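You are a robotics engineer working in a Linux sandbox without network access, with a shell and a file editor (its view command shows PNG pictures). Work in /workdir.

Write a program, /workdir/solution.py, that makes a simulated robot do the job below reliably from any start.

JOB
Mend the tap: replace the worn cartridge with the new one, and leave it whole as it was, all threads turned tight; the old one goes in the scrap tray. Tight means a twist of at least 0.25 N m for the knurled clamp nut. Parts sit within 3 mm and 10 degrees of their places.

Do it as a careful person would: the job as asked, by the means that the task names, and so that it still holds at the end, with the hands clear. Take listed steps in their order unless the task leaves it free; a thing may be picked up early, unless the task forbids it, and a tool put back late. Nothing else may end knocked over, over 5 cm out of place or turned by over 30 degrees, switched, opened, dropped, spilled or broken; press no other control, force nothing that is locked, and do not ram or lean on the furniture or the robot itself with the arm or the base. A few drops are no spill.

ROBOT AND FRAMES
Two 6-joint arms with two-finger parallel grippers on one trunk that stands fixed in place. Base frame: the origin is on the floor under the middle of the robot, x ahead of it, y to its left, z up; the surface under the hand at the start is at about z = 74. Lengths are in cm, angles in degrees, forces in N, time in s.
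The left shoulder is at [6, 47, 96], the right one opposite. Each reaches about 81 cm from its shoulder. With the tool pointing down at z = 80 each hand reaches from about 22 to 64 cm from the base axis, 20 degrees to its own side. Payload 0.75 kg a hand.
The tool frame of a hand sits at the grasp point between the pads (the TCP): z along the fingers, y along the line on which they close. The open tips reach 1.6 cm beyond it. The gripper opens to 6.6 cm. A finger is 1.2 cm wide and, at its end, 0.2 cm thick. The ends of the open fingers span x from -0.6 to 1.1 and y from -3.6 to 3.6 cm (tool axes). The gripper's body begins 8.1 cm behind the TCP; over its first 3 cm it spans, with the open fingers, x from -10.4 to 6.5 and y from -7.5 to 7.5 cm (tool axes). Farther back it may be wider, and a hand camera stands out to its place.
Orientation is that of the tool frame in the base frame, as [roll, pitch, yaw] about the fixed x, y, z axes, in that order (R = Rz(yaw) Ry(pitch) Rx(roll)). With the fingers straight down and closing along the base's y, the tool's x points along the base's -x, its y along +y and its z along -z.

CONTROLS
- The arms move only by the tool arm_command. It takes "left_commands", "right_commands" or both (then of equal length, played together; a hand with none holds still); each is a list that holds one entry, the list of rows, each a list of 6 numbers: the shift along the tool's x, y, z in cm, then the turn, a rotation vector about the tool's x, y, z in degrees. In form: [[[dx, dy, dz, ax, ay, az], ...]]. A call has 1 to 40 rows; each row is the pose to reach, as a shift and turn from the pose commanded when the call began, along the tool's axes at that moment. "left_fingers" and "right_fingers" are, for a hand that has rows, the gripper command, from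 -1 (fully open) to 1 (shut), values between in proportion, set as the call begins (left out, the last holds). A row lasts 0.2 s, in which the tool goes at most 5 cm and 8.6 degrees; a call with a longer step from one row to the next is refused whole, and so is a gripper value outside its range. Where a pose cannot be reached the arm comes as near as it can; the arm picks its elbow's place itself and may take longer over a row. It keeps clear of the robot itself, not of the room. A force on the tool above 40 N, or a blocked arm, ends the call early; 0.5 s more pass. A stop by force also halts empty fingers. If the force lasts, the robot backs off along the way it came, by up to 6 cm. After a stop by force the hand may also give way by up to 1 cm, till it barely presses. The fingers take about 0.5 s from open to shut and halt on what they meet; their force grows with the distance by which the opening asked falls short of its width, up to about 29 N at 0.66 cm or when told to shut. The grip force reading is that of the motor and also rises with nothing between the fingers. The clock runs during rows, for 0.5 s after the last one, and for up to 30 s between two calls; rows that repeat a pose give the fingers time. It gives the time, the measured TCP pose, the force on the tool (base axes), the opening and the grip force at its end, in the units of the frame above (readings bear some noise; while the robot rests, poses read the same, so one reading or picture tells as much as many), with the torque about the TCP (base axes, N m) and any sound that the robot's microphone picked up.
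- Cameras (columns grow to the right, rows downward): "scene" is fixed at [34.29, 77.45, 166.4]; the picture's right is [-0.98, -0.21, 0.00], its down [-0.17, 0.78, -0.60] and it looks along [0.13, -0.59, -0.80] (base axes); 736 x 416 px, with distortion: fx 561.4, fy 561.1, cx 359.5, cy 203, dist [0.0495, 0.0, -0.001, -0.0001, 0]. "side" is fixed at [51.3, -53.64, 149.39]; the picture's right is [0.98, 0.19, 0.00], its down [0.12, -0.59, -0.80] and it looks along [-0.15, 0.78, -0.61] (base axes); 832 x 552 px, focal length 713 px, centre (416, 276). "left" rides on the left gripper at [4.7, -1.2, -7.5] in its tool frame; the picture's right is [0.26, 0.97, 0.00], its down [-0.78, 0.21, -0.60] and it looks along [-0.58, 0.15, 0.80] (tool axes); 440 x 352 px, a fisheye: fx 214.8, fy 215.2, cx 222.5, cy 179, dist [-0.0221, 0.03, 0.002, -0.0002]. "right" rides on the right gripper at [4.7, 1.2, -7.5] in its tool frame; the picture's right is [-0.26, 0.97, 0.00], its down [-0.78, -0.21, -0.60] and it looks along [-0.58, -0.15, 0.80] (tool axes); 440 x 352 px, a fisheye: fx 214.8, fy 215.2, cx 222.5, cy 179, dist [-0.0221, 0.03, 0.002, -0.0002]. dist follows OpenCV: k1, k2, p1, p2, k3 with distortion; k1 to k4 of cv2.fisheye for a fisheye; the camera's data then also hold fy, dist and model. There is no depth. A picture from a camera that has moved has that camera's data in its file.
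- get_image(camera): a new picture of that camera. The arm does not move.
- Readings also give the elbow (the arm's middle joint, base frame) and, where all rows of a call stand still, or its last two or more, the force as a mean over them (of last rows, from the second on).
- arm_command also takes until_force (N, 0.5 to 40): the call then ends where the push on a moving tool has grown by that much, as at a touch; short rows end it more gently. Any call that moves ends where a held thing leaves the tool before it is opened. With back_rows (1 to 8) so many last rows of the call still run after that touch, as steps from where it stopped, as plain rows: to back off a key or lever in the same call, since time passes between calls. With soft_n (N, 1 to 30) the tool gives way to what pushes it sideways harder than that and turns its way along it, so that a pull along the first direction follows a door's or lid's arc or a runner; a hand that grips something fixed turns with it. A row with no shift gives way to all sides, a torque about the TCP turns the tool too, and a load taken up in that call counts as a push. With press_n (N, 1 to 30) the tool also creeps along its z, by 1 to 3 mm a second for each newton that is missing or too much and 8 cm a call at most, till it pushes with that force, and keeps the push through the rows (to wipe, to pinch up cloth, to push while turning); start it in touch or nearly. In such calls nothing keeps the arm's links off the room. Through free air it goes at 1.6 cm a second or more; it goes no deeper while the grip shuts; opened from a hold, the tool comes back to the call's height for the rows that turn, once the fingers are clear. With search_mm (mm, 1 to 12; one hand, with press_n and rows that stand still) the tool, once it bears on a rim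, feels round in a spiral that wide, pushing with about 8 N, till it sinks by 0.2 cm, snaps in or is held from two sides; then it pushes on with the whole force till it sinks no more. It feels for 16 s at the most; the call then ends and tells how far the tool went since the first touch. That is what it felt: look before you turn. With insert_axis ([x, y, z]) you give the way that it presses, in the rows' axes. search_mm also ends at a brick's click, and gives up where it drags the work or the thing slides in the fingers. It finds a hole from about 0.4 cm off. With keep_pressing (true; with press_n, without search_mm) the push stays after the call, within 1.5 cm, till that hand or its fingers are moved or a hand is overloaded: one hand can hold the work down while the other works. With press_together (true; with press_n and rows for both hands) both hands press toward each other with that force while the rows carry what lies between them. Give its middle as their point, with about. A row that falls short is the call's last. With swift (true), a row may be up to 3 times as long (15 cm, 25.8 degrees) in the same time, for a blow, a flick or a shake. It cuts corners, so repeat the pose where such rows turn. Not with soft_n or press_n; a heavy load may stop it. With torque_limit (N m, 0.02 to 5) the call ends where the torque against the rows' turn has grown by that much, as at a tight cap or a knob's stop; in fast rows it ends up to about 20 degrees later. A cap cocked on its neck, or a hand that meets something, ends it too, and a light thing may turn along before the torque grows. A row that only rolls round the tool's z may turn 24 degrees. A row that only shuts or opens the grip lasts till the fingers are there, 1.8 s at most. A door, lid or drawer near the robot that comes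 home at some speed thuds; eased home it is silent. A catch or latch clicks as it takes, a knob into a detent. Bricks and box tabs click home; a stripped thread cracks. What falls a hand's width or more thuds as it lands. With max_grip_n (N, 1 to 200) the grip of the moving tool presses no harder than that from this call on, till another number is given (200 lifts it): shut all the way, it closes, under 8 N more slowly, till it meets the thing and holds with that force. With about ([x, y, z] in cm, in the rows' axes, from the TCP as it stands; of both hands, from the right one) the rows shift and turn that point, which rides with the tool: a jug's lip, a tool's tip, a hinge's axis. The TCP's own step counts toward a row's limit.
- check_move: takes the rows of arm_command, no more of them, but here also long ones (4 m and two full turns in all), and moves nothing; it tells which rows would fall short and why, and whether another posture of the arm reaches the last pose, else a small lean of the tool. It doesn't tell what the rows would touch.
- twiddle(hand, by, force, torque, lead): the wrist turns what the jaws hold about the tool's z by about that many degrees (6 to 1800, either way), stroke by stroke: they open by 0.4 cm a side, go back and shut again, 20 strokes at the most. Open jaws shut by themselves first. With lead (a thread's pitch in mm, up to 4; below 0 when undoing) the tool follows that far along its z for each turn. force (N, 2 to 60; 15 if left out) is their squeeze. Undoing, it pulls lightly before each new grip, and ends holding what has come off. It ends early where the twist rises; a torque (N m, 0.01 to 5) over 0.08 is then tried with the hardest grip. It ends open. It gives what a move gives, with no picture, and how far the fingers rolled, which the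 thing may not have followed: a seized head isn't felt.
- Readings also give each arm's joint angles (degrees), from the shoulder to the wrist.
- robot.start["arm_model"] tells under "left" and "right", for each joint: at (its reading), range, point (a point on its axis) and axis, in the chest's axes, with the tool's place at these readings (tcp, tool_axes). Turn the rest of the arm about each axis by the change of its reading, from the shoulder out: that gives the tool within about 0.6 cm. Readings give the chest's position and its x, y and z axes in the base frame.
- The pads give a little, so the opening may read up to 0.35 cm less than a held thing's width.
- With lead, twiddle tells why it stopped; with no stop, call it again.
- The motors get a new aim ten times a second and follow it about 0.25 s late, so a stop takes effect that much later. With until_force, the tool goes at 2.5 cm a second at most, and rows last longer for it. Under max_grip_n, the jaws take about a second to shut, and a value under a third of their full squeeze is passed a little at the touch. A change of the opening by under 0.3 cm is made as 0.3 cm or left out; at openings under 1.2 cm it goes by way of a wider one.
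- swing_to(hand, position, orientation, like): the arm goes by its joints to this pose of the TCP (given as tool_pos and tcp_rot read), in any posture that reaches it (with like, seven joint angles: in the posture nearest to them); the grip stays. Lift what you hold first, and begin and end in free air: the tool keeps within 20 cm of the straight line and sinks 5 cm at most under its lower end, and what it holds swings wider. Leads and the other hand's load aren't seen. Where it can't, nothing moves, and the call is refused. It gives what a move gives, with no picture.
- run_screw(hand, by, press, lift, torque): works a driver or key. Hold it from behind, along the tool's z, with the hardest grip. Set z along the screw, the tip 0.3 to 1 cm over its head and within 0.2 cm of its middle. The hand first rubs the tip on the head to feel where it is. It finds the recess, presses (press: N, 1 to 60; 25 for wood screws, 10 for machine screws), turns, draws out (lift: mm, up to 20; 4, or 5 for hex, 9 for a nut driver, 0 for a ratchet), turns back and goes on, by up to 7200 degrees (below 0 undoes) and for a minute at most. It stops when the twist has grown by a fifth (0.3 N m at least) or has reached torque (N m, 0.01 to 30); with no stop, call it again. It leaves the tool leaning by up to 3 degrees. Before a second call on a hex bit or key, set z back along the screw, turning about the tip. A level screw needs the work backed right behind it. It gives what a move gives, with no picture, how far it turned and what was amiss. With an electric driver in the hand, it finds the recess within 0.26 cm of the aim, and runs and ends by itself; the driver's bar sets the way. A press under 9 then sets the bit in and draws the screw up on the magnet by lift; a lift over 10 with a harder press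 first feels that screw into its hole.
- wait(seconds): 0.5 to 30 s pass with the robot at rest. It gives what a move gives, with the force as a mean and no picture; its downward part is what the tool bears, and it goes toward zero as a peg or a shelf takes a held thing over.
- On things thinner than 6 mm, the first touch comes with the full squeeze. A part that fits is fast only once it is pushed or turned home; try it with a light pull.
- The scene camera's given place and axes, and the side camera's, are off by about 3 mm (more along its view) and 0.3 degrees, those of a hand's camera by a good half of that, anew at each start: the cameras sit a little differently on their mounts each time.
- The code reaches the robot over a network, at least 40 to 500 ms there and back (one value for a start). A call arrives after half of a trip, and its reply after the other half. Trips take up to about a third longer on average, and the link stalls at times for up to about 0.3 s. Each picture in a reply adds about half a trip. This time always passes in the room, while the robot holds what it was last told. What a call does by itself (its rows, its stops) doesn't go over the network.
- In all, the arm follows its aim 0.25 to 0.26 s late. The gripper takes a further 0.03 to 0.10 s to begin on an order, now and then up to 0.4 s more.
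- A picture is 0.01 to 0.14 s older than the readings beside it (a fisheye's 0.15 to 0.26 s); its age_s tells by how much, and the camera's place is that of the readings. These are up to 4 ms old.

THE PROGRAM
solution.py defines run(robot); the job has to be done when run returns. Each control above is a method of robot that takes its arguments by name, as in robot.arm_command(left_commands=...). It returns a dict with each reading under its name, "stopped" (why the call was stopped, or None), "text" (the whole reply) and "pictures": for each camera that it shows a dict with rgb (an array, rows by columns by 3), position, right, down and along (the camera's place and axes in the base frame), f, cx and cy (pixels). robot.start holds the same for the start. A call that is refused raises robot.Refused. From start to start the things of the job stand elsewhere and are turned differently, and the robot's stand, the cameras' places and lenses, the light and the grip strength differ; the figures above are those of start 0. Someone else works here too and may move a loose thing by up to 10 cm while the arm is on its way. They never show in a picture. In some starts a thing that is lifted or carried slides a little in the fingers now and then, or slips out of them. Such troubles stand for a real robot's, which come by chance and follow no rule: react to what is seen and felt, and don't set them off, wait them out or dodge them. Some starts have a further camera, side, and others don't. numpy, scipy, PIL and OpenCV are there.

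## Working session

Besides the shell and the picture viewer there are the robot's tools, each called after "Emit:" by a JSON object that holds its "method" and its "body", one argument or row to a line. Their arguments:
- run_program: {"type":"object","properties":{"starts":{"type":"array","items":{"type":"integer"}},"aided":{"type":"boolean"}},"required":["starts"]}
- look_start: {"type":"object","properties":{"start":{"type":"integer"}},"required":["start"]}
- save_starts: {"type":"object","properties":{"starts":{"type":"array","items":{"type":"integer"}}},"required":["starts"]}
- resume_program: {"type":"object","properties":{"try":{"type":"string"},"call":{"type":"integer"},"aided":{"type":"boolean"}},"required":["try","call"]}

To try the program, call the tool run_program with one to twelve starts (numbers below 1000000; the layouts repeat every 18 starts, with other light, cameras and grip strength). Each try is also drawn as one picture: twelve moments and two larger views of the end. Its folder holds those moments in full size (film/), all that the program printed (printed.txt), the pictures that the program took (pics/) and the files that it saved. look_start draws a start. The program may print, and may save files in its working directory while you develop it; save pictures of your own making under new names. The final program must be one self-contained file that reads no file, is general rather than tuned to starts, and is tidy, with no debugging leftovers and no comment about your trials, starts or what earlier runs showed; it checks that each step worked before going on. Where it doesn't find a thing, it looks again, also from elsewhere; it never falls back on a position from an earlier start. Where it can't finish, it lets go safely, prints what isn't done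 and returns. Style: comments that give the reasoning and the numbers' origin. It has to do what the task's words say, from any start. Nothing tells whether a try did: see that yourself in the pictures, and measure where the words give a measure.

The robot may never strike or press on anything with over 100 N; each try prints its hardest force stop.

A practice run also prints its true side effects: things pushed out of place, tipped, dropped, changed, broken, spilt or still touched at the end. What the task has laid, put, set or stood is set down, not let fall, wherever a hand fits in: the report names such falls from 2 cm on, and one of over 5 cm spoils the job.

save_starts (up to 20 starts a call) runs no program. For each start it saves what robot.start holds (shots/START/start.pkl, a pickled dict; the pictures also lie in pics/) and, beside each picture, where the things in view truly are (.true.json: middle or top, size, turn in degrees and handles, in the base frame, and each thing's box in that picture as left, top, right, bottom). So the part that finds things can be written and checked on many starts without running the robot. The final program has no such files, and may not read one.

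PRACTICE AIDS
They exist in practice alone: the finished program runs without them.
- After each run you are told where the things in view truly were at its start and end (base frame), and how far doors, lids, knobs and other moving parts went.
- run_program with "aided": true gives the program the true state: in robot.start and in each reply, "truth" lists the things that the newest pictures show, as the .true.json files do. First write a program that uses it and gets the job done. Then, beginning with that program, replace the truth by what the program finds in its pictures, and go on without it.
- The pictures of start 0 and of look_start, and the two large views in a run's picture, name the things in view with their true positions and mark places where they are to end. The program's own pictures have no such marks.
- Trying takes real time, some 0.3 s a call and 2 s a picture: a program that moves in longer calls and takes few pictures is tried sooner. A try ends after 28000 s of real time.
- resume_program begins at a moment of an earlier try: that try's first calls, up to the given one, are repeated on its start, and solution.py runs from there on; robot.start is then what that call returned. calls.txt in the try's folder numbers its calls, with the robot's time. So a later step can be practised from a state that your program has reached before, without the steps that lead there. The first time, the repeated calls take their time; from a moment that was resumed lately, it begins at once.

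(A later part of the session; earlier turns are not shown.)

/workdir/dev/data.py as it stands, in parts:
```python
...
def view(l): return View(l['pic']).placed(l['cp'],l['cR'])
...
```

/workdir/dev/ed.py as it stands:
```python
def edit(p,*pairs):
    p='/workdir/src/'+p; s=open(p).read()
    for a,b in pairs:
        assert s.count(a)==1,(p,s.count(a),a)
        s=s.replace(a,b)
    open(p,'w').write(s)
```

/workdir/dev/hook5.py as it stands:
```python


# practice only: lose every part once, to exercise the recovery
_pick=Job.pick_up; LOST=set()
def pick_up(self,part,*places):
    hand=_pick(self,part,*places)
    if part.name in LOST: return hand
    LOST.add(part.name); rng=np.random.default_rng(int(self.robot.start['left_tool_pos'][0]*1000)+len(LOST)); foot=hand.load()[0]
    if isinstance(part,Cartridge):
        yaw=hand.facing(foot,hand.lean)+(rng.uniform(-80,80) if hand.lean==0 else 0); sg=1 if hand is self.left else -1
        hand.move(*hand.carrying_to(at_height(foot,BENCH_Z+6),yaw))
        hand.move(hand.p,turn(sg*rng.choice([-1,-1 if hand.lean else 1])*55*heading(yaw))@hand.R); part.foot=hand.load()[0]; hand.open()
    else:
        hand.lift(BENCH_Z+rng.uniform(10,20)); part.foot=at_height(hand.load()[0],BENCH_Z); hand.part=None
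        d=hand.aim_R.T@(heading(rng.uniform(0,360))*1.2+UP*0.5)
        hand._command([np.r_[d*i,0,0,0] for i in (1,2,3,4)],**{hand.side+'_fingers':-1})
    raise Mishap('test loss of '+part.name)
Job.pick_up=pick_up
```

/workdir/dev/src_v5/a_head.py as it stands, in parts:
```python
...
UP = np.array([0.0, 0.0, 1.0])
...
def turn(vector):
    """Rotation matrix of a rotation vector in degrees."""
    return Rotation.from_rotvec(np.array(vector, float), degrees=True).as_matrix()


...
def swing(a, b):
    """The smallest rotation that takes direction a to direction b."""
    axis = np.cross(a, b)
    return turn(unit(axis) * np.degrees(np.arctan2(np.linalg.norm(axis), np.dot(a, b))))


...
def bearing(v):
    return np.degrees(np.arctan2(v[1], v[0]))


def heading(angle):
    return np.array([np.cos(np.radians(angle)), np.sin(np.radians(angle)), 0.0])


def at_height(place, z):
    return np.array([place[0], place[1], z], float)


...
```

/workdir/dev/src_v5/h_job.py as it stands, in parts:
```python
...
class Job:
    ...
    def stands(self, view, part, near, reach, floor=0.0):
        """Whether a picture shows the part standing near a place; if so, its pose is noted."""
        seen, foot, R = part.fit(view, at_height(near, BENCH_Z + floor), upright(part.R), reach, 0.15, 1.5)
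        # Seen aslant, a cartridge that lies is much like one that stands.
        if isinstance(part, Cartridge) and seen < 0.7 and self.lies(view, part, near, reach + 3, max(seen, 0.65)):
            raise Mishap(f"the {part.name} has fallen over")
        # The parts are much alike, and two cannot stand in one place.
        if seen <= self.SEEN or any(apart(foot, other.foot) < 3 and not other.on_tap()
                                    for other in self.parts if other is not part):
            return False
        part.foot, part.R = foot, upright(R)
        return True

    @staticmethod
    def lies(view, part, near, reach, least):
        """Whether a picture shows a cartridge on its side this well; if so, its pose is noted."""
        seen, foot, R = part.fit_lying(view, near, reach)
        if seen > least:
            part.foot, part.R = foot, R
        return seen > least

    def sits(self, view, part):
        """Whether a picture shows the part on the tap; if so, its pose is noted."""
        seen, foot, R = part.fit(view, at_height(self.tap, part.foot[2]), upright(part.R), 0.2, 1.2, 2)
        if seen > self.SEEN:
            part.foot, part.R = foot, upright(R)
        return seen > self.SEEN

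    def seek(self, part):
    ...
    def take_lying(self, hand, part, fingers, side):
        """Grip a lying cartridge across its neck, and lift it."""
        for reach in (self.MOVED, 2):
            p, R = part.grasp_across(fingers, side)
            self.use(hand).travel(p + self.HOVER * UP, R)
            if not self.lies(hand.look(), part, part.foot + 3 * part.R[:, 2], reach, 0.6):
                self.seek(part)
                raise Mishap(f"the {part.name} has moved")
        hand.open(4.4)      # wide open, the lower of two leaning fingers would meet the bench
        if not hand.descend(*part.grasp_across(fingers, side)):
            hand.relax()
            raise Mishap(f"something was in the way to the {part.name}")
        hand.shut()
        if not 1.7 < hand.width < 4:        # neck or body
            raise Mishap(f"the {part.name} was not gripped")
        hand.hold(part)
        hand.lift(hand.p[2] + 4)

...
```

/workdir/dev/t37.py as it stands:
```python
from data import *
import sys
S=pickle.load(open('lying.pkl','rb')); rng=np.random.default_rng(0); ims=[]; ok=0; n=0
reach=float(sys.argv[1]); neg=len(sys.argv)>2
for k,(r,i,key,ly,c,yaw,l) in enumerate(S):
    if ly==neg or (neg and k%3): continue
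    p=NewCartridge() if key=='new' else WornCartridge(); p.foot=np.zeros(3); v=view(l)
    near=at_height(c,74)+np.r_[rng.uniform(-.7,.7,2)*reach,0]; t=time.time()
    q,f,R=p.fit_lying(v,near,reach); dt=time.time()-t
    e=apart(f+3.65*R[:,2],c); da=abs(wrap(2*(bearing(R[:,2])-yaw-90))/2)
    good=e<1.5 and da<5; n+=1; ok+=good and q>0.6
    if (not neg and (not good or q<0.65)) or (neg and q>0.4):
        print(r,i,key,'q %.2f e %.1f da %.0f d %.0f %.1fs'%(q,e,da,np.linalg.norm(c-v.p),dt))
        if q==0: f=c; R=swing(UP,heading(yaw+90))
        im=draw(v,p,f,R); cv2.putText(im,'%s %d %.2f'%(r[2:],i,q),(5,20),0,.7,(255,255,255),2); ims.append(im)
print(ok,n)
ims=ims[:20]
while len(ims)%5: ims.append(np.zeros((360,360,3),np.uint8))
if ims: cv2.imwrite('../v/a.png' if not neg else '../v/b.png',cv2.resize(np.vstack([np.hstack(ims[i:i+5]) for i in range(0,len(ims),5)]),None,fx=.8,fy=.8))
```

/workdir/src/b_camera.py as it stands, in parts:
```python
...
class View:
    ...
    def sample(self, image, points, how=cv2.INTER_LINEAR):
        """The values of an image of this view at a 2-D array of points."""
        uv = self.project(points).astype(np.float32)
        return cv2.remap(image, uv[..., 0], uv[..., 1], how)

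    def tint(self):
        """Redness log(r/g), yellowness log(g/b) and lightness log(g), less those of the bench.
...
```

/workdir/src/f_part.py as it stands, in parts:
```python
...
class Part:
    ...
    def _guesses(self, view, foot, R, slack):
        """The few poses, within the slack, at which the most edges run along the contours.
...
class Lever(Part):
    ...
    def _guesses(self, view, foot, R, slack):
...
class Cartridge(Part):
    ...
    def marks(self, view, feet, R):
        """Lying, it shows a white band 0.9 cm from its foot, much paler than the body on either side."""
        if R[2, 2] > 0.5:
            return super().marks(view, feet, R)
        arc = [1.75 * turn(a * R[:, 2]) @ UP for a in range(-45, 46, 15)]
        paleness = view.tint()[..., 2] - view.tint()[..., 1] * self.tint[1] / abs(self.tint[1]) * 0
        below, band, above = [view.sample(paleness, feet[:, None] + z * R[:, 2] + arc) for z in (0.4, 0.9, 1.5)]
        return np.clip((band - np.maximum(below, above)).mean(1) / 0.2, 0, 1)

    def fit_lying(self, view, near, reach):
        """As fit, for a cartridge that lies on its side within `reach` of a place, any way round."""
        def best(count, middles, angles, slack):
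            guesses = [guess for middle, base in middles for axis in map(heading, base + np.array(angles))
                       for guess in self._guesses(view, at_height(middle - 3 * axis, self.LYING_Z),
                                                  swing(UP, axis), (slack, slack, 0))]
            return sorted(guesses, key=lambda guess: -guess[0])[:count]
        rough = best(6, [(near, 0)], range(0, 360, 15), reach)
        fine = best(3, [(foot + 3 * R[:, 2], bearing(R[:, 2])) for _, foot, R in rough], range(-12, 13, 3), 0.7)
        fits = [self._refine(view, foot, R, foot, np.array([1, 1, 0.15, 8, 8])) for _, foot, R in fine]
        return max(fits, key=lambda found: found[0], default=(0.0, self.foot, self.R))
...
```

```bash
cd /workdir/dev && python3 - <<'E'
from ed import edit
edit('f_part.py',
("""        paleness = view.tint()[..., 2] - view.tint()[..., 1] * self.tint[1] / abs(self.tint[1]) * 0
        below, band, above = [view.sample(paleness, feet[:, None] + z * R[:, 2] + arc) for z in (0.4, 0.9, 1.5)]
""","""        below, band, above = [view.sample(view.tint(), feet[:, None] + z * R[:, 2] + arc)[..., 2]
                              for z in (0.4, 0.9, 1.5)]
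"""),
("much paler than the body on either side","over a fifth lighter than its body"),
("""        def best(count, middles, angles, slack):
            guesses = [guess for middle, base in middles for axis in map(heading, base + np.array(angles))
                       for guess in self._guesses(view, at_height(middle - 3 * axis, self.LYING_Z),
                                                  swing(UP, axis), (slack, slack, 0))]
            return sorted(guesses, key=lambda guess: -guess[0])[:count]
        rough = best(6, [(near, 0)], range(0, 360, 15), reach)
        fine = best(3, [(foot + 3 * R[:, 2], bearing(R[:, 2])) for _, foot, R in rough], range(-12, 13, 3), 0.7)
""","""        def best(count, poses, slack):
            guesses = [guess for middle, axis in poses for guess in self._guesses(
                view, at_height(middle - 3 * axis, self.LYING_Z), swing(UP, axis), (slack, slack, 0))]
            return sorted(guesses, key=lambda guess: -guess[0])[:count]
        rough = best(6, [(near, heading(a)) for a in range(0, 360, 15)], reach)
        fine = best(3, [(foot + 3 * R[:, 2], turn(a * UP) @ R[:, 2])
                        for _, foot, R in rough for a in range(-12, 13, 3)], 0.7)
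"""))
edit('h_job.py',
("self.lies(view, part, near, reach + 3, max(seen, 0.65)):","self.lies(view, part, near, reach + 3):"),
("""    @staticmethod
    def lies(view, part, near, reach, least):
        \"\"\"Whether a picture shows a cartridge on its side this well; if so, its pose is noted.\"\"\"
        seen, foot, R = part.fit_lying(view, near, reach)
        if seen > least:
            part.foot, part.R = foot, R
        return seen > least
""","""    def lies(self, view, part, near, reach):
        \"\"\"Whether a picture shows a cartridge on its side near a place; if so, its pose is noted.\"\"\"
        seen, foot, R = part.fit_lying(view, near, reach)
        if seen > self.SEEN:
            part.foot, part.R = foot, R
        return seen > self.SEEN
"""),
("part.foot + 3 * part.R[:, 2], reach, 0.6):","part.foot + 3 * part.R[:, 2], reach):"))
E
python3 t37.py 5 | tail -1; ./mk.sh hook.py hook2.py hook5.py; cat hook.py hook2.py rs.py
```

```text
95 109
1836 ../solution.py


# ======================= dev only =======================
import pickle, time
np.set_printoptions(precision=2, suppress=True, linewidth=200)
LOG = []; WALL = []; CALLS = []; T0 = time.time()
TRUTH = {}
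class Spy:
    def __init__(s, robot): s.r = robot; s.start = robot.start; s.Refused = robot.Refused; s.n = 0; s.last = robot.start
    def __getattr__(s, name):
        f = getattr(s.r, name)
        def call(**kw):
            t0 = time.time(); d = f(**kw); s.n += 1; WALL.append((name, time.time() - t0)); s.last = d if 'time_s' in d else s.last
            if 'pictures' in d and d['pictures']:
                s.pic = d
                for t in d.get('truth', []): TRUTH[t['name']] = t
            if d.get('stopped'): print('   STOP', s.n, d['stopped'].split('; the commanded')[0][:130])
            for l in d['text'].split('\n'):
                if 'sound' in l or 'microphone' in l: print('   SOUND', s.n, l[:200])
            return d
        return call
_look = Hand.look
def look(self, *a, tag='', **k):
    v = _look(self, *a, **k); d = self.robot.pic
    LOG.append(dict(tag=tag, n=self.robot.n, side=self.side, pic=d['pictures'][self.side], truth=d.get('truth'), cp=v.p, cR=v.R, p=self.p, R=self.R, width=self.width, score=self.score, mount=self.mount, mount_R=self.mount_R))
    if VERBOSE: print('look', len(LOG) - 1, tag, 'n', self.robot.n, '%.2f' % self.score, self.shift, turn_of(self.twist))
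    return v
Hand.look = look
VERBOSE = True
def show(h, tag=''):
    print(tag, 'n', h.robot.n, 'p', h.p, 'lead', h.aim_p - h.read_p, 'F', h.force, 'M', h.moment, 'w', h.width, 'j6 %.0f' % h.wrist, (h.stopped or '')[:60])
def brief(*names):
    for t in TRUTH.values():
        if any(n in t['name'] for n in names): print('     T', t['name'], t.get('centre'), t['yaw'], t.get('tilt'), t.get('foot_top_z'))
def save():
    pickle.dump(LOG, open('log.pkl', 'wb')); pickle.dump((CALLS, WALL), open('calls.pkl', 'wb'))
    print('wall %.0f' % (time.time() - T0), {n: (sum(w[0] == n for w in WALL), round(sum(w[1] for w in WALL if w[0] == n))) for n in set(w[0] for w in WALL)})
_command = Hand._command
def command(self, rows, **k):
    try: _command(self, rows, **k)
    finally: d = self.robot.last; CALLS.append(dict(n=self.robot.n, side=self.side, aim_p=self.aim_p, aim_R=self.aim_R, p=self.read_p, R=self.read_R, F=self.force, M=self.moment, q=d[self.side + '_joint angles'], mean=d.get(self.side + '_mean force'), k=k, stopped=self.stopped, rows=len(rows), text=d['text']))
Hand._command = command

STEPS = False
_correct = Hand.correct
def correct(self, p, R, **k):
    _correct(self, p, R, **k)
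    if STEPS: print('      err', self.p - p, 'z %.2f' % self.p[2], 'lead', self.aim_p - self.read_p, 'F', self.force, 'rot', turn_of(self.R @ R.T))
Hand.correct = correct
def checkpoint(J, name):
    r = J.robot; hands = (J.left, J.right)
    J.robot = None
    for h in hands: h.robot = None
    b = J.bench; keep = b.points, b.total, b.weight; b.points = b.total = b.weight = None
    for v in b.views: v._tint = None
    def enc(o):
        if type(o).__name__ in CLASSES: return ('@', type(o).__name__, id(o), enc(o.__dict__))
        if isinstance(o, dict): return {k: enc(v) for k, v in o.items()}
        if isinstance(o, list): return [enc(v) for v in o]
        return o
    pickle.dump((enc(J), r.n, TRUTH), open(f'cp_{name}.pkl', 'wb')); print('CHECKPOINT', name, r.n)
    b.points, b.total, b.weight = keep; J.robot = r
    for h in hands: h.robot = r
CLASSES = ('Job', 'Hand', 'Bench', 'View', 'Lever', 'Shroud', 'Nut', 'Ring', 'WornCartridge', 'NewCartridge')
def restore(robot, run, name):
    import glob
    e, n, t = pickle.load(open(glob.glob(f'/workdir/runs/{run}*/cp_{name}.pkl')[0], 'rb')); TRUTH.update(t); seen = {}
    def dec(o):
        if isinstance(o, tuple) and len(o) == 4 and isinstance(o[0], str) and o[0] == '@':
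            if o[2] not in seen:
                x = seen[o[2]] = object.__new__(globals()[o[1]]); x.__dict__.update(dec(o[3]))
            return seen[o[2]]
        if isinstance(o, dict): return {k: dec(v) for k, v in o.items()}
        if isinstance(o, list): return [dec(v) for v in o]
        return o
    J = dec(e); robot.n = n; J.robot = J.left.robot = J.right.robot = robot
    J.bench.points = Bench().points; J.bench.rebuild()
    return J

def vslide(h,p,R,tag):
    ok=h.descend(p,R); show(h,tag+(' ok' if ok else ' HELD')); return ok
def extra(h): print('    ',[l[:200] for l in h.robot.last['text'].split('\n') if not l.startswith(('left','right','chest','time','stops so'))])


# tracing of the job's steps
KEY={'pressure ring':'pressure ring','clamp nut':'knurled clamp nut','shroud':'chrome shroud','lever':'tap lever','worn cartridge':'worn cartridge','new cartridge':'new cartridge'}
TAG=['']; VERBOSE=False; JOB=[]
def tstr(name):
    t=TRUTH.get(KEY.get(name,name))
    return '' if t is None else 'T %s y%d t%d z%.1f'%(t['centre'][:2],t['yaw'],t['tilt'],t['foot_top_z'][0])
def trace(cls,name):
    f=getattr(cls,name)
    def g(self,*a,**k):
        old=TAG[0]; p=[x.name for x in a if isinstance(x,Part)] or [x.part.name for x in a if isinstance(x,Hand) and x.part]
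        TAG[0]=name+' '+(p[0].split(' ')[0] if p else ''); r=self.robot
        print('>',name,*p,'n',r.n,'t %.0f'%r.last['time_s'],'wall %.0f'%(time.time()-T0),flush=True)
        try: return f(self,*a,**k)
        finally: TAG[0]=old
    setattr(cls,name,g)
for _n in ('survey','take_off','pick_up','stand_aside','set_down','put_on','check_seat','screw_on','read_notch','read_lug','seek','recover','leave','scrap','stand_up','take_lying'): trace(Job,_n)
def look2(self,*a,**k):
    v=look(self,*a,tag=TAG[0],**k)
    if self.score<.8: print('      look',len(LOG)-1,self.side,'score %.2f'%self.score,self.shift,turn_of(self.twist))
    return v
Hand.look=look2
_fit=Part.fit
def fit(self,view,foot,R,aside,height,tilt):
    q,f,Q=_fit(self,view,foot,R,aside,height,tilt)
    print('    fit',len(LOG)-1,self.name[:8],'q %.2f'%q,f,'d',f-foot,'tilt %.1f yaw %.1f'%(angle_between(Q[:,2],UP),bearing(Q[:,0])),tstr(self.name))
    if LOG: LOG[-1].setdefault('fits',[]).append((type(self).__name__,foot,R,aside,height,tilt,q,f,Q))
    return q,f,Q
Part.fit=fit
_fl=Cartridge.fit_lying
def fit_lying(self,view,near,reach):
    q,f,Q=_fl(self,view,near,reach)
    print('    lying',len(LOG)-1,self.name[:8],'q %.2f'%q,f+3.65*Q[:,2],'head %.0f'%bearing(Q[:,2]),tstr(self.name)); return q,f,Q
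Cartridge.fit_lying=fit_lying
_mark=find_mark
def find_mark(*a):
    r=_mark(*a); print('    mark %.1f clarity %.1f'%r); return r
_tray=find_tray
def find_tray(*a):
    r=_tray(*a); print('    tray',r,tstr('scrap tray')); return r
_press=Hand.press
def press(self,force,seconds,way=-UP,**k):
    p0=self.p; t0=self.robot.last['time_s']
    try: _press(self,force,seconds,way,**k)
    finally:
        c=CALLS[-1]; print('    press',force,'up' if way[2]>0 else '',k or '','%.0fs'%(self.robot.last['time_s']-t0),'d',c['p']+self.shift-p0,'F',c['F'],'| anchored d',self.read_p-c['p'],'F',self.force,'foot',self.load()[0] if self.part else '','w',self.width)
Hand.press=press
_grip=Job.grip
def grip(self,hand,part,R,lean=0):
    n=self.robot.n
    try: _grip(self,hand,part,R,lean)
    finally: print('    grip',hand.side,lean,'calls',self.robot.n-n,'w',hand.width,'j6 %.0f'%hand.wrist,'held',hand.grasp[0] if hand.part else None,'F',hand.force)
Job.grip=grip
_roll=Hand.roll
def roll(self,angle,*a,**k):
    w=self.wrist; _roll(self,angle,*a,**k)
    if self.width<6 and TAG[0].startswith(('screw','take_off clamp')): print('    roll %.1f -> %.1f'%(angle,self.wrist-w),'Mz',self.moment[2],'p',self.p,'F',self.force,'w',self.width)
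Hand.roll=roll
_run=run
_Job=Job
import builtins,re
TRACE=[]
def print(*a,flush=False): TRACE.append(' '.join(str(x) for x in a))
def finish():
    save(); open('trace.txt','w').write('\n'.join(TRACE)+'\n')
    for l in TRACE:
        if not l.startswith((' ','>','wall')): builtins.print(l[:110])
def run(robot):
    try: _run(Spy(robot))
    finally: finish()
import sys,glob,re,os
for run in sorted(sum((glob.glob('/workdir/runs/'+a+'*') for a in sys.argv[1:]),[])):
    print('=====',run.split('/')[-1]); out=[]; step=''
    for l in open(run+('/trace.txt' if os.path.exists(run+'/trace.txt') else '/printed.txt')):
        l=l.rstrip()
        if l.startswith('>'):
            step=l; continue
        m=re.search(r' q (\d\.\d+)',l); s=l.strip()
        if m and float(m.group(1))>=0.5: continue
        if s.startswith(('look','wall','The tap is')) or 'torque grew' in s or 'sank and' in s or (s.startswith('grip') and 'None' not in s): continue
        if s.startswith('roll') and abs(float(s.split()[1]))>300: continue
        if s.startswith('press') and 'search' not in s: continue
        if s.startswith('grip') and 'None' not in s and s.split()[1:3]==['left','0']: continue
        if s.startswith('tray') and 'None' not in s: continue
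        if s.startswith('mark') and float(s.split()[-1])>8: continue
        if s.startswith('roll') and abs(float(s.split()[3]))>300: continue
        if s.startswith('roll') and abs(float(s.split()[1]))<5:
            out.append(s.split()[3]+':'+s.split()[5]); continue
        if out: print('    tighten',len(out),out[-1]); out=[]
        if step and not s.startswith('zzz'): print(step[:40]); step=''
        print(re.sub(r'\| anchored.*foot','foot',l)[:150])
```

Emit:
{"method": "run_program", "body": {
  "starts": [2,3,8,12,5,17],
  "aided": true
}}

```text
start 2: the program ran to its end; ended at 1397 s after 716 calls; force stops 0; side effects: none; picture: runs/033_start2/film.png
truly, at the start (base frame, cm): new cartridge middle [37.0, 0.7, 77.6], turned 47.0 degrees; chrome shroud middle [49.0, 25.0, 87.0], turned -90.0 degrees; tap lever middle [52.6, 25.0, 90.2], turned -90.0 degrees; mixer scrap top [47.9, -2.5, 74.4], turned 76.0 degrees; scrap tray middle [47.9, -2.5, 75.2], turned 76.0 degrees
truly, at the end (base frame, cm): new cartridge middle [48.9, 25.0, 86.9], turned -92.0 degrees; knurled clamp nut middle [49.0, 25.0, 86.8], turned -8.0 degrees; chrome shroud middle [33.7, 37.2, 75.9], turned 154.0 degrees; tap lever middle [45.6, 43.3, 75.3], turned -90.0 degrees; worn cartridge middle [48.0, -2.1, 78.0], turned -134.0 degrees; mixer scrap top [47.9, -2.5, 74.4], turned 76.0 degrees
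test loss of worn cartridge; trying again
the worn cartridge has fallen over; trying again
test loss of new cartridge; trying again
the new cartridge has fallen over; trying again
test loss of pressure ring; trying again
test loss of clamp nut; trying again
test loss of shroud; trying again
the shroud did not find its way in; trying again
the shroud does not stand where it was put; trying again
the shroud did not find its way in; trying again
the shroud does not stand where it was put; trying again
the shroud did not find its way in; trying again
the shroud did not find its way in; trying again
the shroud does not stand where it was put; trying again
Stopped: the shroud could not be handled.  Not done: fitting the shroud, fitting the lever.

start 3: the program ran to its end; ended at 502 s after 226 calls; force stops 1, the hardest at 50 N; side effects: none; picture: runs/033_start3/film.png
truly, at the start (base frame, cm): new cartridge middle [60.7, 5.8, 77.6], turned 14.0 degrees; chrome shroud middle [49.0, 20.0, 87.0], turned -90.0 degrees; tap lever middle [52.6, 20.0, 90.2], turned -90.0 degrees; mixer scrap top [41.4, -5.4, 74.4], turned -24.0 degrees; scrap tray middle [41.4, -5.4, 75.2], turned -24.0 degrees
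truly, at the end (base frame, cm): new cartridge middle [60.7, 5.8, 77.6], turned 14.0 degrees; pressure ring middle [45.8, 46.9, 74.5], turned -150.0 degrees; knurled clamp nut middle [31.6, 34.6, 75.3], turned -91.0 degrees; chrome shroud middle [35.9, 44.7, 75.9], turned -152.0 degrees; tap lever middle [45.1, 36.7, 75.3], turned -92.0 degrees; worn cartridge middle [27.1, 5.9, 75.8], turned 92.0 degrees; mixer scrap top [41.4, -5.4, 74.4], turned -24.0 degrees
test loss of worn cartridge; trying again
the worn cartridge does not stand where it was put; trying again
the worn cartridge has fallen over; trying again
Stopped: the worn cartridge lies out of reach.  Not done: scrapping the worn cartridge, finding the notch, fit

start 8: the program ran to its end; ended at 345 s after 183 calls; force stops 0; side effects: none; picture: runs/033_start8/film.png
truly, at the start (base frame, cm): new cartridge middle [35.1, -2.9, 77.6], turned -114.0 degrees; chrome shroud middle [49.0, 15.0, 87.0], turned -90.0 degrees; tap lever middle [52.6, 15.0, 90.2], turned -90.0 degrees; mixer scrap top [63.5, -9.2, 74.4], turned -120.0 degrees
truly, at the end (base frame, cm): new cartridge middle [35.1, -2.9, 77.6], turned -114.0 degrees; pressure ring middle [33.4, 22.8, 74.5], turned 174.0 degrees; knurled clamp nut middle [41.5, 43.0, 75.3], turned -66.0 degrees; chrome shroud middle [31.3, 33.0, 75.9], turned -171.0 degrees; tap lever middle [45.1, 33.1, 75.3], turned -90.0 degrees; worn cartridge middle [28.7, 15.4, 75.6], turned -146.0 degrees; mixer scrap top [63.5, -9.2, 74.4], turned -120.0 degrees; scrap tray middle [63.5, -9.2, 75.2], turned -120.0 degrees
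test loss of worn cartridge; trying again
the worn cartridge has fallen over; trying again
Stopped: the right arm did not get through.  Not done: scrapping the worn cartridge, finding the notch, fittin

start 12: the program ran to its end; ended at 598 s after 307 calls; force stops 0; side effects: none; picture: runs/033_start12/film.png
truly, at the start (base frame, cm): new cartridge middle [35.8, -1.0, 77.6], turned 3.0 degrees; chrome shroud middle [49.0, 25.0, 87.0], turned -90.0 degrees; tap lever middle [52.6, 25.0, 90.2], turned -90.0 degrees; mixer scrap top [53.5, 7.1, 74.4], turned -39.0 degrees; scrap tray middle [53.5, 7.1, 75.2], turned -39.0 degrees
truly, at the end (base frame, cm): new cartridge middle [36.8, -9.0, 75.9], turned 179.0 degrees; pressure ring middle [50.5, 52.5, 74.5], turned -142.0 degrees; knurled clamp nut middle [34.4, 34.5, 75.3], turned -111.0 degrees; chrome shroud middle [40.2, 52.9, 75.9], turned -144.0 degrees; tap lever middle [43.8, 42.7, 75.3], turned -90.0 degrees; worn cartridge middle [53.9, 6.9, 78.0], turned -95.0 degrees; mixer scrap top [53.5, 7.1, 74.4], turned -39.0 degrees
test loss of worn cartridge; trying again
the worn cartridge has fallen over; trying again
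test loss of new cartridge; trying again
the new cartridge has fallen over; trying again
Stopped: there is no room for the new cartridge.  Not done: fitting the new cartridge, fitting the pressure ri

start 5: the program ran to its end; ended at 1131 s after 611 calls; force stops 0; side effects: none; picture: runs/033_start5/film.png
truly, at the start (base frame, cm): new cartridge middle [58.1, -3.1, 77.6], turned 28.0 degrees; chrome shroud middle [49.0, 15.0, 87.0], turned -90.0 degrees; tap lever middle [52.6, 15.0, 90.2], turned -90.0 degrees; mixer scrap top [52.5, -20.4, 74.4], turned -103.0 degrees; scrap tray middle [52.5, -20.4, 75.2], turned -103.0 degrees
truly, at the end (base frame, cm): new cartridge middle [48.9, 15.0, 86.9], turned -90.0 degrees; knurled clamp nut middle [49.0, 15.0, 86.8], turned -13.0 degrees; chrome shroud middle [33.8, 28.0, 75.9], turned -81.0 degrees; tap lever middle [45.5, 34.1, 75.3], turned -91.0 degrees; worn cartridge middle [52.8, -19.6, 78.0], turned 154.0 degrees; mixer scrap top [52.5, -20.4, 74.4], turned -103.0 degrees
test loss of worn cartridge; trying again
test loss of new cartridge; trying again
the new cartridge has fallen over; trying again
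test loss of pressure ring; trying again
test loss of clamp nut; trying again
test loss of shroud; trying again
the shroud did not find its way in; trying again
the shroud did not find its way in; trying again
the shroud does not stand where it was put; trying again
the shroud did not find its way in; trying again
the shroud is not between the fingers; trying again
Stopped: the shroud was not found.  Not done: fitting the shroud, fitting the lever.

start 17: the program ran to its end; ended at 899 s after 441 calls; force stops 0; side effects: none; picture: runs/033_start17/film.png
truly, at the start (base frame, cm): new cartridge middle [34.9, -3.4, 77.6], turned 121.0 degrees; chrome shroud middle [49.0, 15.0, 87.0], turned -90.0 degrees; tap lever middle [52.6, 15.0, 90.2], turned -90.0 degrees; mixer scrap top [53.8, -3.5, 74.4], turned -82.0 degrees; scrap tray middle [53.8, -3.5, 75.2], turned -82.0 degrees
truly, at the end (base frame, cm): new cartridge middle [34.9, -3.4, 77.6], turned 121.0 degrees; chrome shroud middle [33.4, 38.0, 75.9], turned -162.0 degrees; tap lever middle [44.8, 32.1, 75.3], turned -93.0 degrees; worn cartridge middle [34.8, 6.0, 75.8], turned 80.0 degrees; mixer scrap top [53.8, -3.5, 74.4], turned -82.0 degrees
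test loss of worn cartridge; trying again
the worn cartridge has fallen over; trying again
something was in the way to the worn cartridge; trying again
something was in the way to the worn cartridge; trying again
something was in the way to the worn cartridge; trying again
something was in the way to the worn cartridge; trying again
something was in the way to the worn cartridge; trying again
something was in the way to the worn cartridge; trying again
Stopped: the worn cartridge could not be handled.  Not done: scrapping the worn cartridge, finding the notch,
```

```bash
cd /workdir/dev && for s in 3 8; do echo "=== $s"; awk '/test loss of worn/{f=1} f' ../runs/033_start$s/trace.txt | cut -c1-190 | head -50; done
```

```text
=== 3
test loss of worn cartridge; trying again
> recover worn cartridge n 166 t 330 wall 481
> scrap worn cartridge n 168 t 333 wall 484
> pick_up worn cartridge n 168 t 333 wall 484
    fit 23 worn car q 0.38 [32.96  3.31 74.01] d [-0.36 -1.92  0.01] tilt 0.4 yaw -109.0 T [27.1, 5.9] y92 t90 z73.7
    lying 23 worn car q 0.47 [32.97  6.88 75.81] head 1 T [27.1, 5.9] y92 t90 z73.7
    fit 23 worn car q 0.57 [41.89 11.12 73.99] d [ 8.57  5.89 -0.01] tilt 0.3 yaw -109.0 T [27.1, 5.9] y92 t90 z73.7
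    lying 23 worn car q 0.00 [36.92 -3.87 75.65] head 20 T [27.1, 5.9] y92 t90 z73.7
    fit 24 worn car q 0.45 [43.59 11.83 73.98] d [ 1.7   0.71 -0.02] tilt 0.2 yaw -109.0 T [27.1, 5.9] y92 t90 z73.7
    lying 24 worn car q 0.17 [44.94 11.83 75.86] head 5 T [27.1, 5.9] y92 t90 z73.7
    fit 24 worn car q 0.42 [49.47 11.54 74.01] d [7.59 0.42 0.01] tilt 0.4 yaw -109.0 T [27.1, 5.9] y92 t90 z73.7
    lying 24 worn car q 0.26 [48.26 -1.31 75.65] head 10 T [27.1, 5.9] y92 t90 z73.7
> seek worn cartridge n 176 t 354 wall 518
    fit 25 worn car q 0.55 [46.99 12.3  74.01] d [2.28 4.01 0.01] tilt 0.4 yaw -109.0 T [27.1, 5.9] y92 t90 z73.7
    lying 25 worn car q 0.40 [48.55 -2.95 75.78] head 5 T [27.1, 5.9] y92 t90 z73.7
    fit 26 worn car q 0.50 [45.88 11.95 73.98] d [-1.12 -0.36 -0.02] tilt 0.2 yaw -109.0 T [27.1, 5.9] y92 t90 z73.7
    lying 26 worn car q 0.29 [46.92 15.02 75.84] head -1 T [27.1, 5.9] y92 t90 z73.7
    fit 27 worn car q 0.44 [45.78 12.16 73.95] d [-0.09  0.21 -0.02] tilt 0.4 yaw -109.0 T [27.1, 5.9] y92 t90 z73.7
   STOP 192 stopped in row 1 (left hand): the force on the tool passed its limit at 50 N (the readings are from after the stop)
    grip left 25 calls 11 w 2.34 j6 32 held [ 2.68 -0.12  5.16] F [ 3.1 -4.6  1.2]
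    fit 28 worn car q 0.47 [42.82 -3.04 82.14] d [0.16 0.13 0.12] tilt 1.7 yaw -150.3 T [27.1, 5.9] y92 t90 z73.7
    fit 28 worn car q 0.54 [43.34 -3.28 83.25] d [ 0.68 -0.11  1.24] tilt 1.3 yaw -150.3 T [27.1, 5.9] y92 t90 z73.7
    tray [42.18 -4.82 74.  ] T [41.4, -5.4] y-24 t0 z74.0
> set_down worn cartridge n 197 t 395 wall 564
    press 3   5s d [ 0.24 -0.27 -4.41] F [ 0.2 -1.1  1.8] | anchored d [-0.1   0.1  -0.15] F [ 3.2 -5.7 -1.2] foot [43.41 -4.25 73.69] w 2.38
    fit 29 worn car q 0.00 [41.68 -5.71 74.39] d [-1.72 -1.46 -0.01] tilt 0.4 yaw -151.6 T [27.1, 5.9] y92 t90 z73.7
    lying 29 worn car q 0.00 [45.71 -6.15 75.68] head 24 T [27.1, 5.9] y92 t90 z73.7
the worn cartridge does not stand where it was put; trying again
> recover worn cartridge n 203 t 406 wall 578
> scrap worn cartridge n 205 t 411 wall 582
> pick_up worn cartridge n 205 t 411 wall 582
    fit 30 worn car q 0.00 [44.74 -2.53 74.01] d [1.34 1.72 0.01] tilt 0.3 yaw -151.6 T [27.1, 5.9] y92 t90 z73.7
    lying 30 worn car q 0.17 [45.18  0.76 75.66] head -176 T [27.1, 5.9] y92 t90 z73.7
    fit 30 worn car q 0.00 [43.84 -1.61 74.01] d [0.43 2.64 0.01] tilt 0.4 yaw -151.6 T [27.1, 5.9] y92 t90 z73.7
    lying 30 worn car q 0.20 [57.28  8.09 75.74] head 63 T [27.1, 5.9] y92 t90 z73.7
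> seek worn cartridge n 207 t 413 wall 594
    fit 31 worn car q 0.37 [ 41.12 -11.33  74.01] d [-0.22 -9.9   0.01] tilt 0.4 yaw -151.6 T [27.1, 5.9] y92 t90 z73.7
    lying 31 worn car q 0.31 [ 37.02 -10.48  75.64] head -132 T [27.1, 5.9] y92 t90 z73.7
    fit 32 worn car q 0.00 [38.96 -0.09 74.  ] d [6.33 6.63 0.  ] tilt 0.3 yaw -151.6 T [27.1, 5.9] y92 t90 z73.7
    lying 32 worn car q 0.37 [27.36  6.98 75.81] head -173 T [27.1, 5.9] y92 t90 z73.7
    fit 33 worn car q 0.37 [44.61 -8.04 74.  ] d [-1.96  7.78 -0.  ] tilt 0.3 yaw -151.6 T [27.1, 5.9] y92 t90 z73.7
    lying 33 worn car q 0.00 [37.62 -5.01 75.75] head 68 T [27.1, 5.9] y92 t90 z73.7
    fit 34 worn car q 0.57 [47.49 12.45 74.  ] d [1.25 5.52 0.  ] tilt 0.1 yaw -151.6 T [27.1, 5.9] y92 t90 z73.7
    lying 34 worn car q 0.45 [48.66 -3.05 75.79] head 4 T [27.1, 5.9] y92 t90 z73.7
    fit 35 worn car q 0.50 [46.73 11.98 74.  ] d [-0.76 -0.47 -0.  ] tilt 0.1 yaw -151.6 T [27.1, 5.9] y92 t90 z73.7
    lying 35 worn car q 0.00 [46.87 15.63 75.83] head 7 T [27.1, 5.9] y92 t90 z73.7
    fit 35 worn car q 0.45 [45.92 12.4  74.  ] d [-1.57 -0.05 -0.  ] tilt 0.3 yaw -151.6 T [27.1, 5.9] y92 t90 z73.7
    lying 35 worn car q 0.42 [48.71 21.82 75.94] head 120 T [27.1, 5.9] y92 t90 z73.7
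> seek worn cartridge n 221 t 477 wall 682
    fit 36 worn car q 0.55 [48.22 12.43 74.  ] d [-2.35  2.54 -0.  ] tilt 0.3 yaw -151.6 T [27.1, 5.9] y92 t90 z73.7
=== 8
test loss of worn cartridge; trying again
> recover worn cartridge n 171 t 327 wall 472
> scrap worn cartridge n 173 t 329 wall 475
> pick_up worn cartridge n 173 t 329 wall 475
      look 23 right score 0.79 [1.48 0.56 0.12] [ 1.29  0.75 -1.11]
    fit 23 worn car q 0.35 [30.79 13.68 74.  ] d [-1.03  1.96 -0.  ] tilt 0.2 yaw -109.0 T [28.7, 15.4] y-146 t90 z73.1
    lying 23 worn car q 0.63 [29.4  15.79 75.95] head 126 T [28.7, 15.4] y-146 t90 z73.1
the worn cartridge has fallen over; trying again
> recover worn cartridge n 177 t 336 wall 484
> scrap worn cartridge n 180 t 341 wall 488
> pick_up worn cartridge n 180 t 341 wall 488
> stand_up worn cartridge n 180 t 341 wall 488
> take_lying worn cartridge n 180 t 341 wall 488
Stopped: the right arm did not get through.  Not done: scrapping the worn cartridge, finding the notch, fitting the new cartridge, fitting the pressure ring, fitting the clamp nut, fitting t
> leave n 182 t 344 wall 491
wall 493 {'arm_command': (144, 426), 'get_image': (25, 26), 'swing_to': (14, 20)}
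```

```bash
cd /workdir/dev && echo "=== 17"; awk '/test loss of worn/{f=1} f' ../runs/033_start17/trace.txt | cut -c1-190 | head -40; echo "=== 12"; awk '/test loss of new/{f=1} f' ../runs/033_start12/trace.txt | cut -c1-190 | head -30; cat cl.py cq.py
```

```text
=== 17
test loss of worn cartridge; trying again
> recover worn cartridge n 174 t 374 wall 496
> scrap worn cartridge n 177 t 378 wall 500
> pick_up worn cartridge n 177 t 378 wall 500
    fit 24 worn car q 0.31 [31.46 11.16 74.02] d [0.36 1.78 0.02] tilt 0.4 yaw -109.0 T [25.0, 6.5] y112 t90 z73.4
    lying 24 worn car q 0.21 [25.66  5.85 75.82] head -158 T [25.0, 6.5] y112 t90 z73.4
    fit 24 worn car q 0.42 [32.15 17.39 74.01] d [1.06 8.01 0.01] tilt 0.2 yaw -109.0 T [25.0, 6.5] y112 t90 z73.4
    lying 24 worn car q 0.00 [34.4  21.32 75.56] head 66 T [25.0, 6.5] y112 t90 z73.4
> seek worn cartridge n 181 t 386 wall 515
    fit 25 worn car q 0.46 [29.23  7.77 74.  ] d [-4.08  1.72 -0.  ] tilt 0.0 yaw -109.0 T [25.0, 6.5] y112 t90 z73.4
    lying 25 worn car q 0.78 [25.61  5.95 75.81] head -158 T [25.0, 6.5] y112 t90 z73.4
the worn cartridge has fallen over; trying again
> recover worn cartridge n 185 t 410 wall 539
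> scrap worn cartridge n 186 t 414 wall 542
> pick_up worn cartridge n 186 t 414 wall 542
> stand_up worn cartridge n 186 t 414 wall 542
> take_lying worn cartridge n 186 t 414 wall 542
    lying 26 worn car q 0.69 [25.63  6.04 75.74] head -159 T [25.0, 6.5] y112 t90 z73.4
    lying 27 worn car q 0.71 [25.64  6.07 75.74] head -159 T [25.0, 6.5] y112 t90 z73.4
    press 3   5s d [ 0.01  0.   -2.79] F [-0.2 -0.5  4.6] | anchored d [0.   0.02 0.01] F [ 0.8 -0.7 -0.3] foot [36.53  6.95 75.77] w 2.06
> take_lying worn cartridge n 208 t 461 wall 600
    lying 28 worn car q 0.77 [32.76  7.36 75.83] head 167 T [32.3, 7.8] y78 t90 z73.3
    lying 29 worn car q 0.77 [32.74  7.32 75.85] head 167 T [32.3, 7.8] y78 t90 z73.3
something was in the way to the worn cartridge; trying again
> recover worn cartridge n 237 t 506 wall 652
> scrap worn cartridge n 239 t 509 wall 655
> pick_up worn cartridge n 239 t 509 wall 655
> stand_up worn cartridge n 239 t 509 wall 655
> take_lying worn cartridge n 239 t 509 wall 655
    lying 30 worn car q 0.66 [32.78  7.04 75.77] head 168 T [32.3, 7.8] y78 t90 z73.3
    lying 31 worn car q 0.71 [32.75  7.18 75.79] head 168 T [32.3, 7.8] y78 t90 z73.3
    press 3   5s d [ 0.04 -0.05 -2.86] F [-0.8  0.3  9.3] | anchored d [-0.03  0.02  0.02] F [ 1.3 -1.3  0. ] foot [38.73  4.85 75.84] w 2.06
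> take_lying worn cartridge n 264 t 558 wall 716
    lying 32 worn car q 0.68 [35.14  5.68 75.83] head 169 T [34.7, 6.0] y80 t90 z73.3
    lying 33 worn car q 0.73 [35.13  5.61 75.85] head 169 T [34.7, 6.0] y80 t90 z73.3
something was in the way to the worn cartridge; trying again
> recover worn cartridge n 276 t 584 wall 749
> scrap worn cartridge n 278 t 587 wall 752
> pick_up worn cartridge n 278 t 587 wall 752
> stand_up worn cartridge n 278 t 587 wall 752
=== 12
test loss of new cartridge; trying again
> recover new cartridge n 273 t 508 wall 721
> pick_up new cartridge n 275 t 511 wall 724
    fit 36 new cart q 0.33 [33.91 -4.89 74.01] d [-0.38 -0.03  0.01] tilt 0.4 yaw -87.1 T [35.3, -9.7] y180 t90 z73.3
    lying 36 new cart q 0.84 [35.16 -9.72 75.88] head -91 T [35.3, -9.7] y180 t90 z73.3
the new cartridge has fallen over; trying again
> recover new cartridge n 279 t 519 wall 734
> pick_up new cartridge n 282 t 525 wall 739
> stand_up new cartridge n 282 t 525 wall 739
> take_lying new cartridge n 282 t 525 wall 739
    lying 37 new cart q 0.79 [35.21 -9.73 75.7 ] head -90 T [35.3, -9.7] y180 t90 z73.3
    lying 38 new cart q 0.75 [35.2  -9.75 75.7 ] head -90 T [35.3, -9.7] y180 t90 z73.3
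Stopped: there is no room for the new cartridge.  Not done: fitting the new cartridge, fitting the pressure ring, fitting the clamp nut, fitting the shroud, fitting the lever.
> leave n 298 t 563 wall 789
    press 3   8s d [ 0.5   0.53 -3.47] F [-0.8 -1.2  7.8] | anchored d [0.   0.01 0.  ] F [ 1.7  1.8 -0.3] foot [35.41 -5.93 75.72] w 2.06
    press 3   8s d [0.12 0.12 0.  ] F [1.3 0.1 5.3] | anchored d [-0.02 -0.01  0.  ] F [ 1.8  2.2 -0.5] foot [35.52 -5.81 75.74] w 2.06
    press 3   8s d [ 0.13  0.2  -0.04] F [-0.8  0.5  4.1] | anchored d [-0.01  0.01  0.  ] F [ 1.1  1.8 -1.6] foot [35.63 -5.59 75.76] w 2.06
wall 839 {'get_image': (40, 40), 'arm_command': (248, 721), 'swing_to': (19, 30)}
import sys,pickle,glob,numpy as np
from scipy.spatial.transform import Rotation
np.set_printoptions(precision=2, suppress=True, linewidth=220)
run=sorted(glob.glob('/workdir/runs/'+sys.argv[1]+'*'))[-1]
C,W=pickle.load(open(run+'/calls.pkl','rb')); a,b=int(sys.argv[2]),int(sys.argv[3])
for c in C:
    if a<=c['n']<=b:
        w=[l for l in c['text'].split('\n') if l.startswith(c['side']+'_width')]
        print(c['n'],c['side'][0],'r',c['rows'],'p',c['p'],'lead',c['aim_p']-c['p'],Rotation.from_matrix(c['aim_R']@c['R'].T).as_rotvec(degrees=True).round(1),'F',np.array(c['F']),'M',np.array(c['M']),'w',w[0].split(':')[1] if w else '',c['k'] or '',(c['stopped'] or '')[:80])
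import sys,pickle,glob,numpy as np
from scipy.spatial.transform import Rotation
np.set_printoptions(precision=1, suppress=True, linewidth=220)
run=sorted(glob.glob('/workdir/runs/'+sys.argv[1]+'*'))[-1]
C,W=pickle.load(open(run+'/calls.pkl','rb')); a,b=int(sys.argv[2]),int(sys.argv[3])
for c in C:
    if a<=c['n']<=b:
        print(c['n'],c['side'][0],'r',c['rows'],'p',c['p'],'z',c['R'][:,2].round(2),'q',np.array(c['q'])[[0,1,3,4,5,6]].round(),[l[:230] for l in c['text'].split('\n') if not l.startswith(('left_','right_','chest','time','stops so','get_','pic'))][:2])
```

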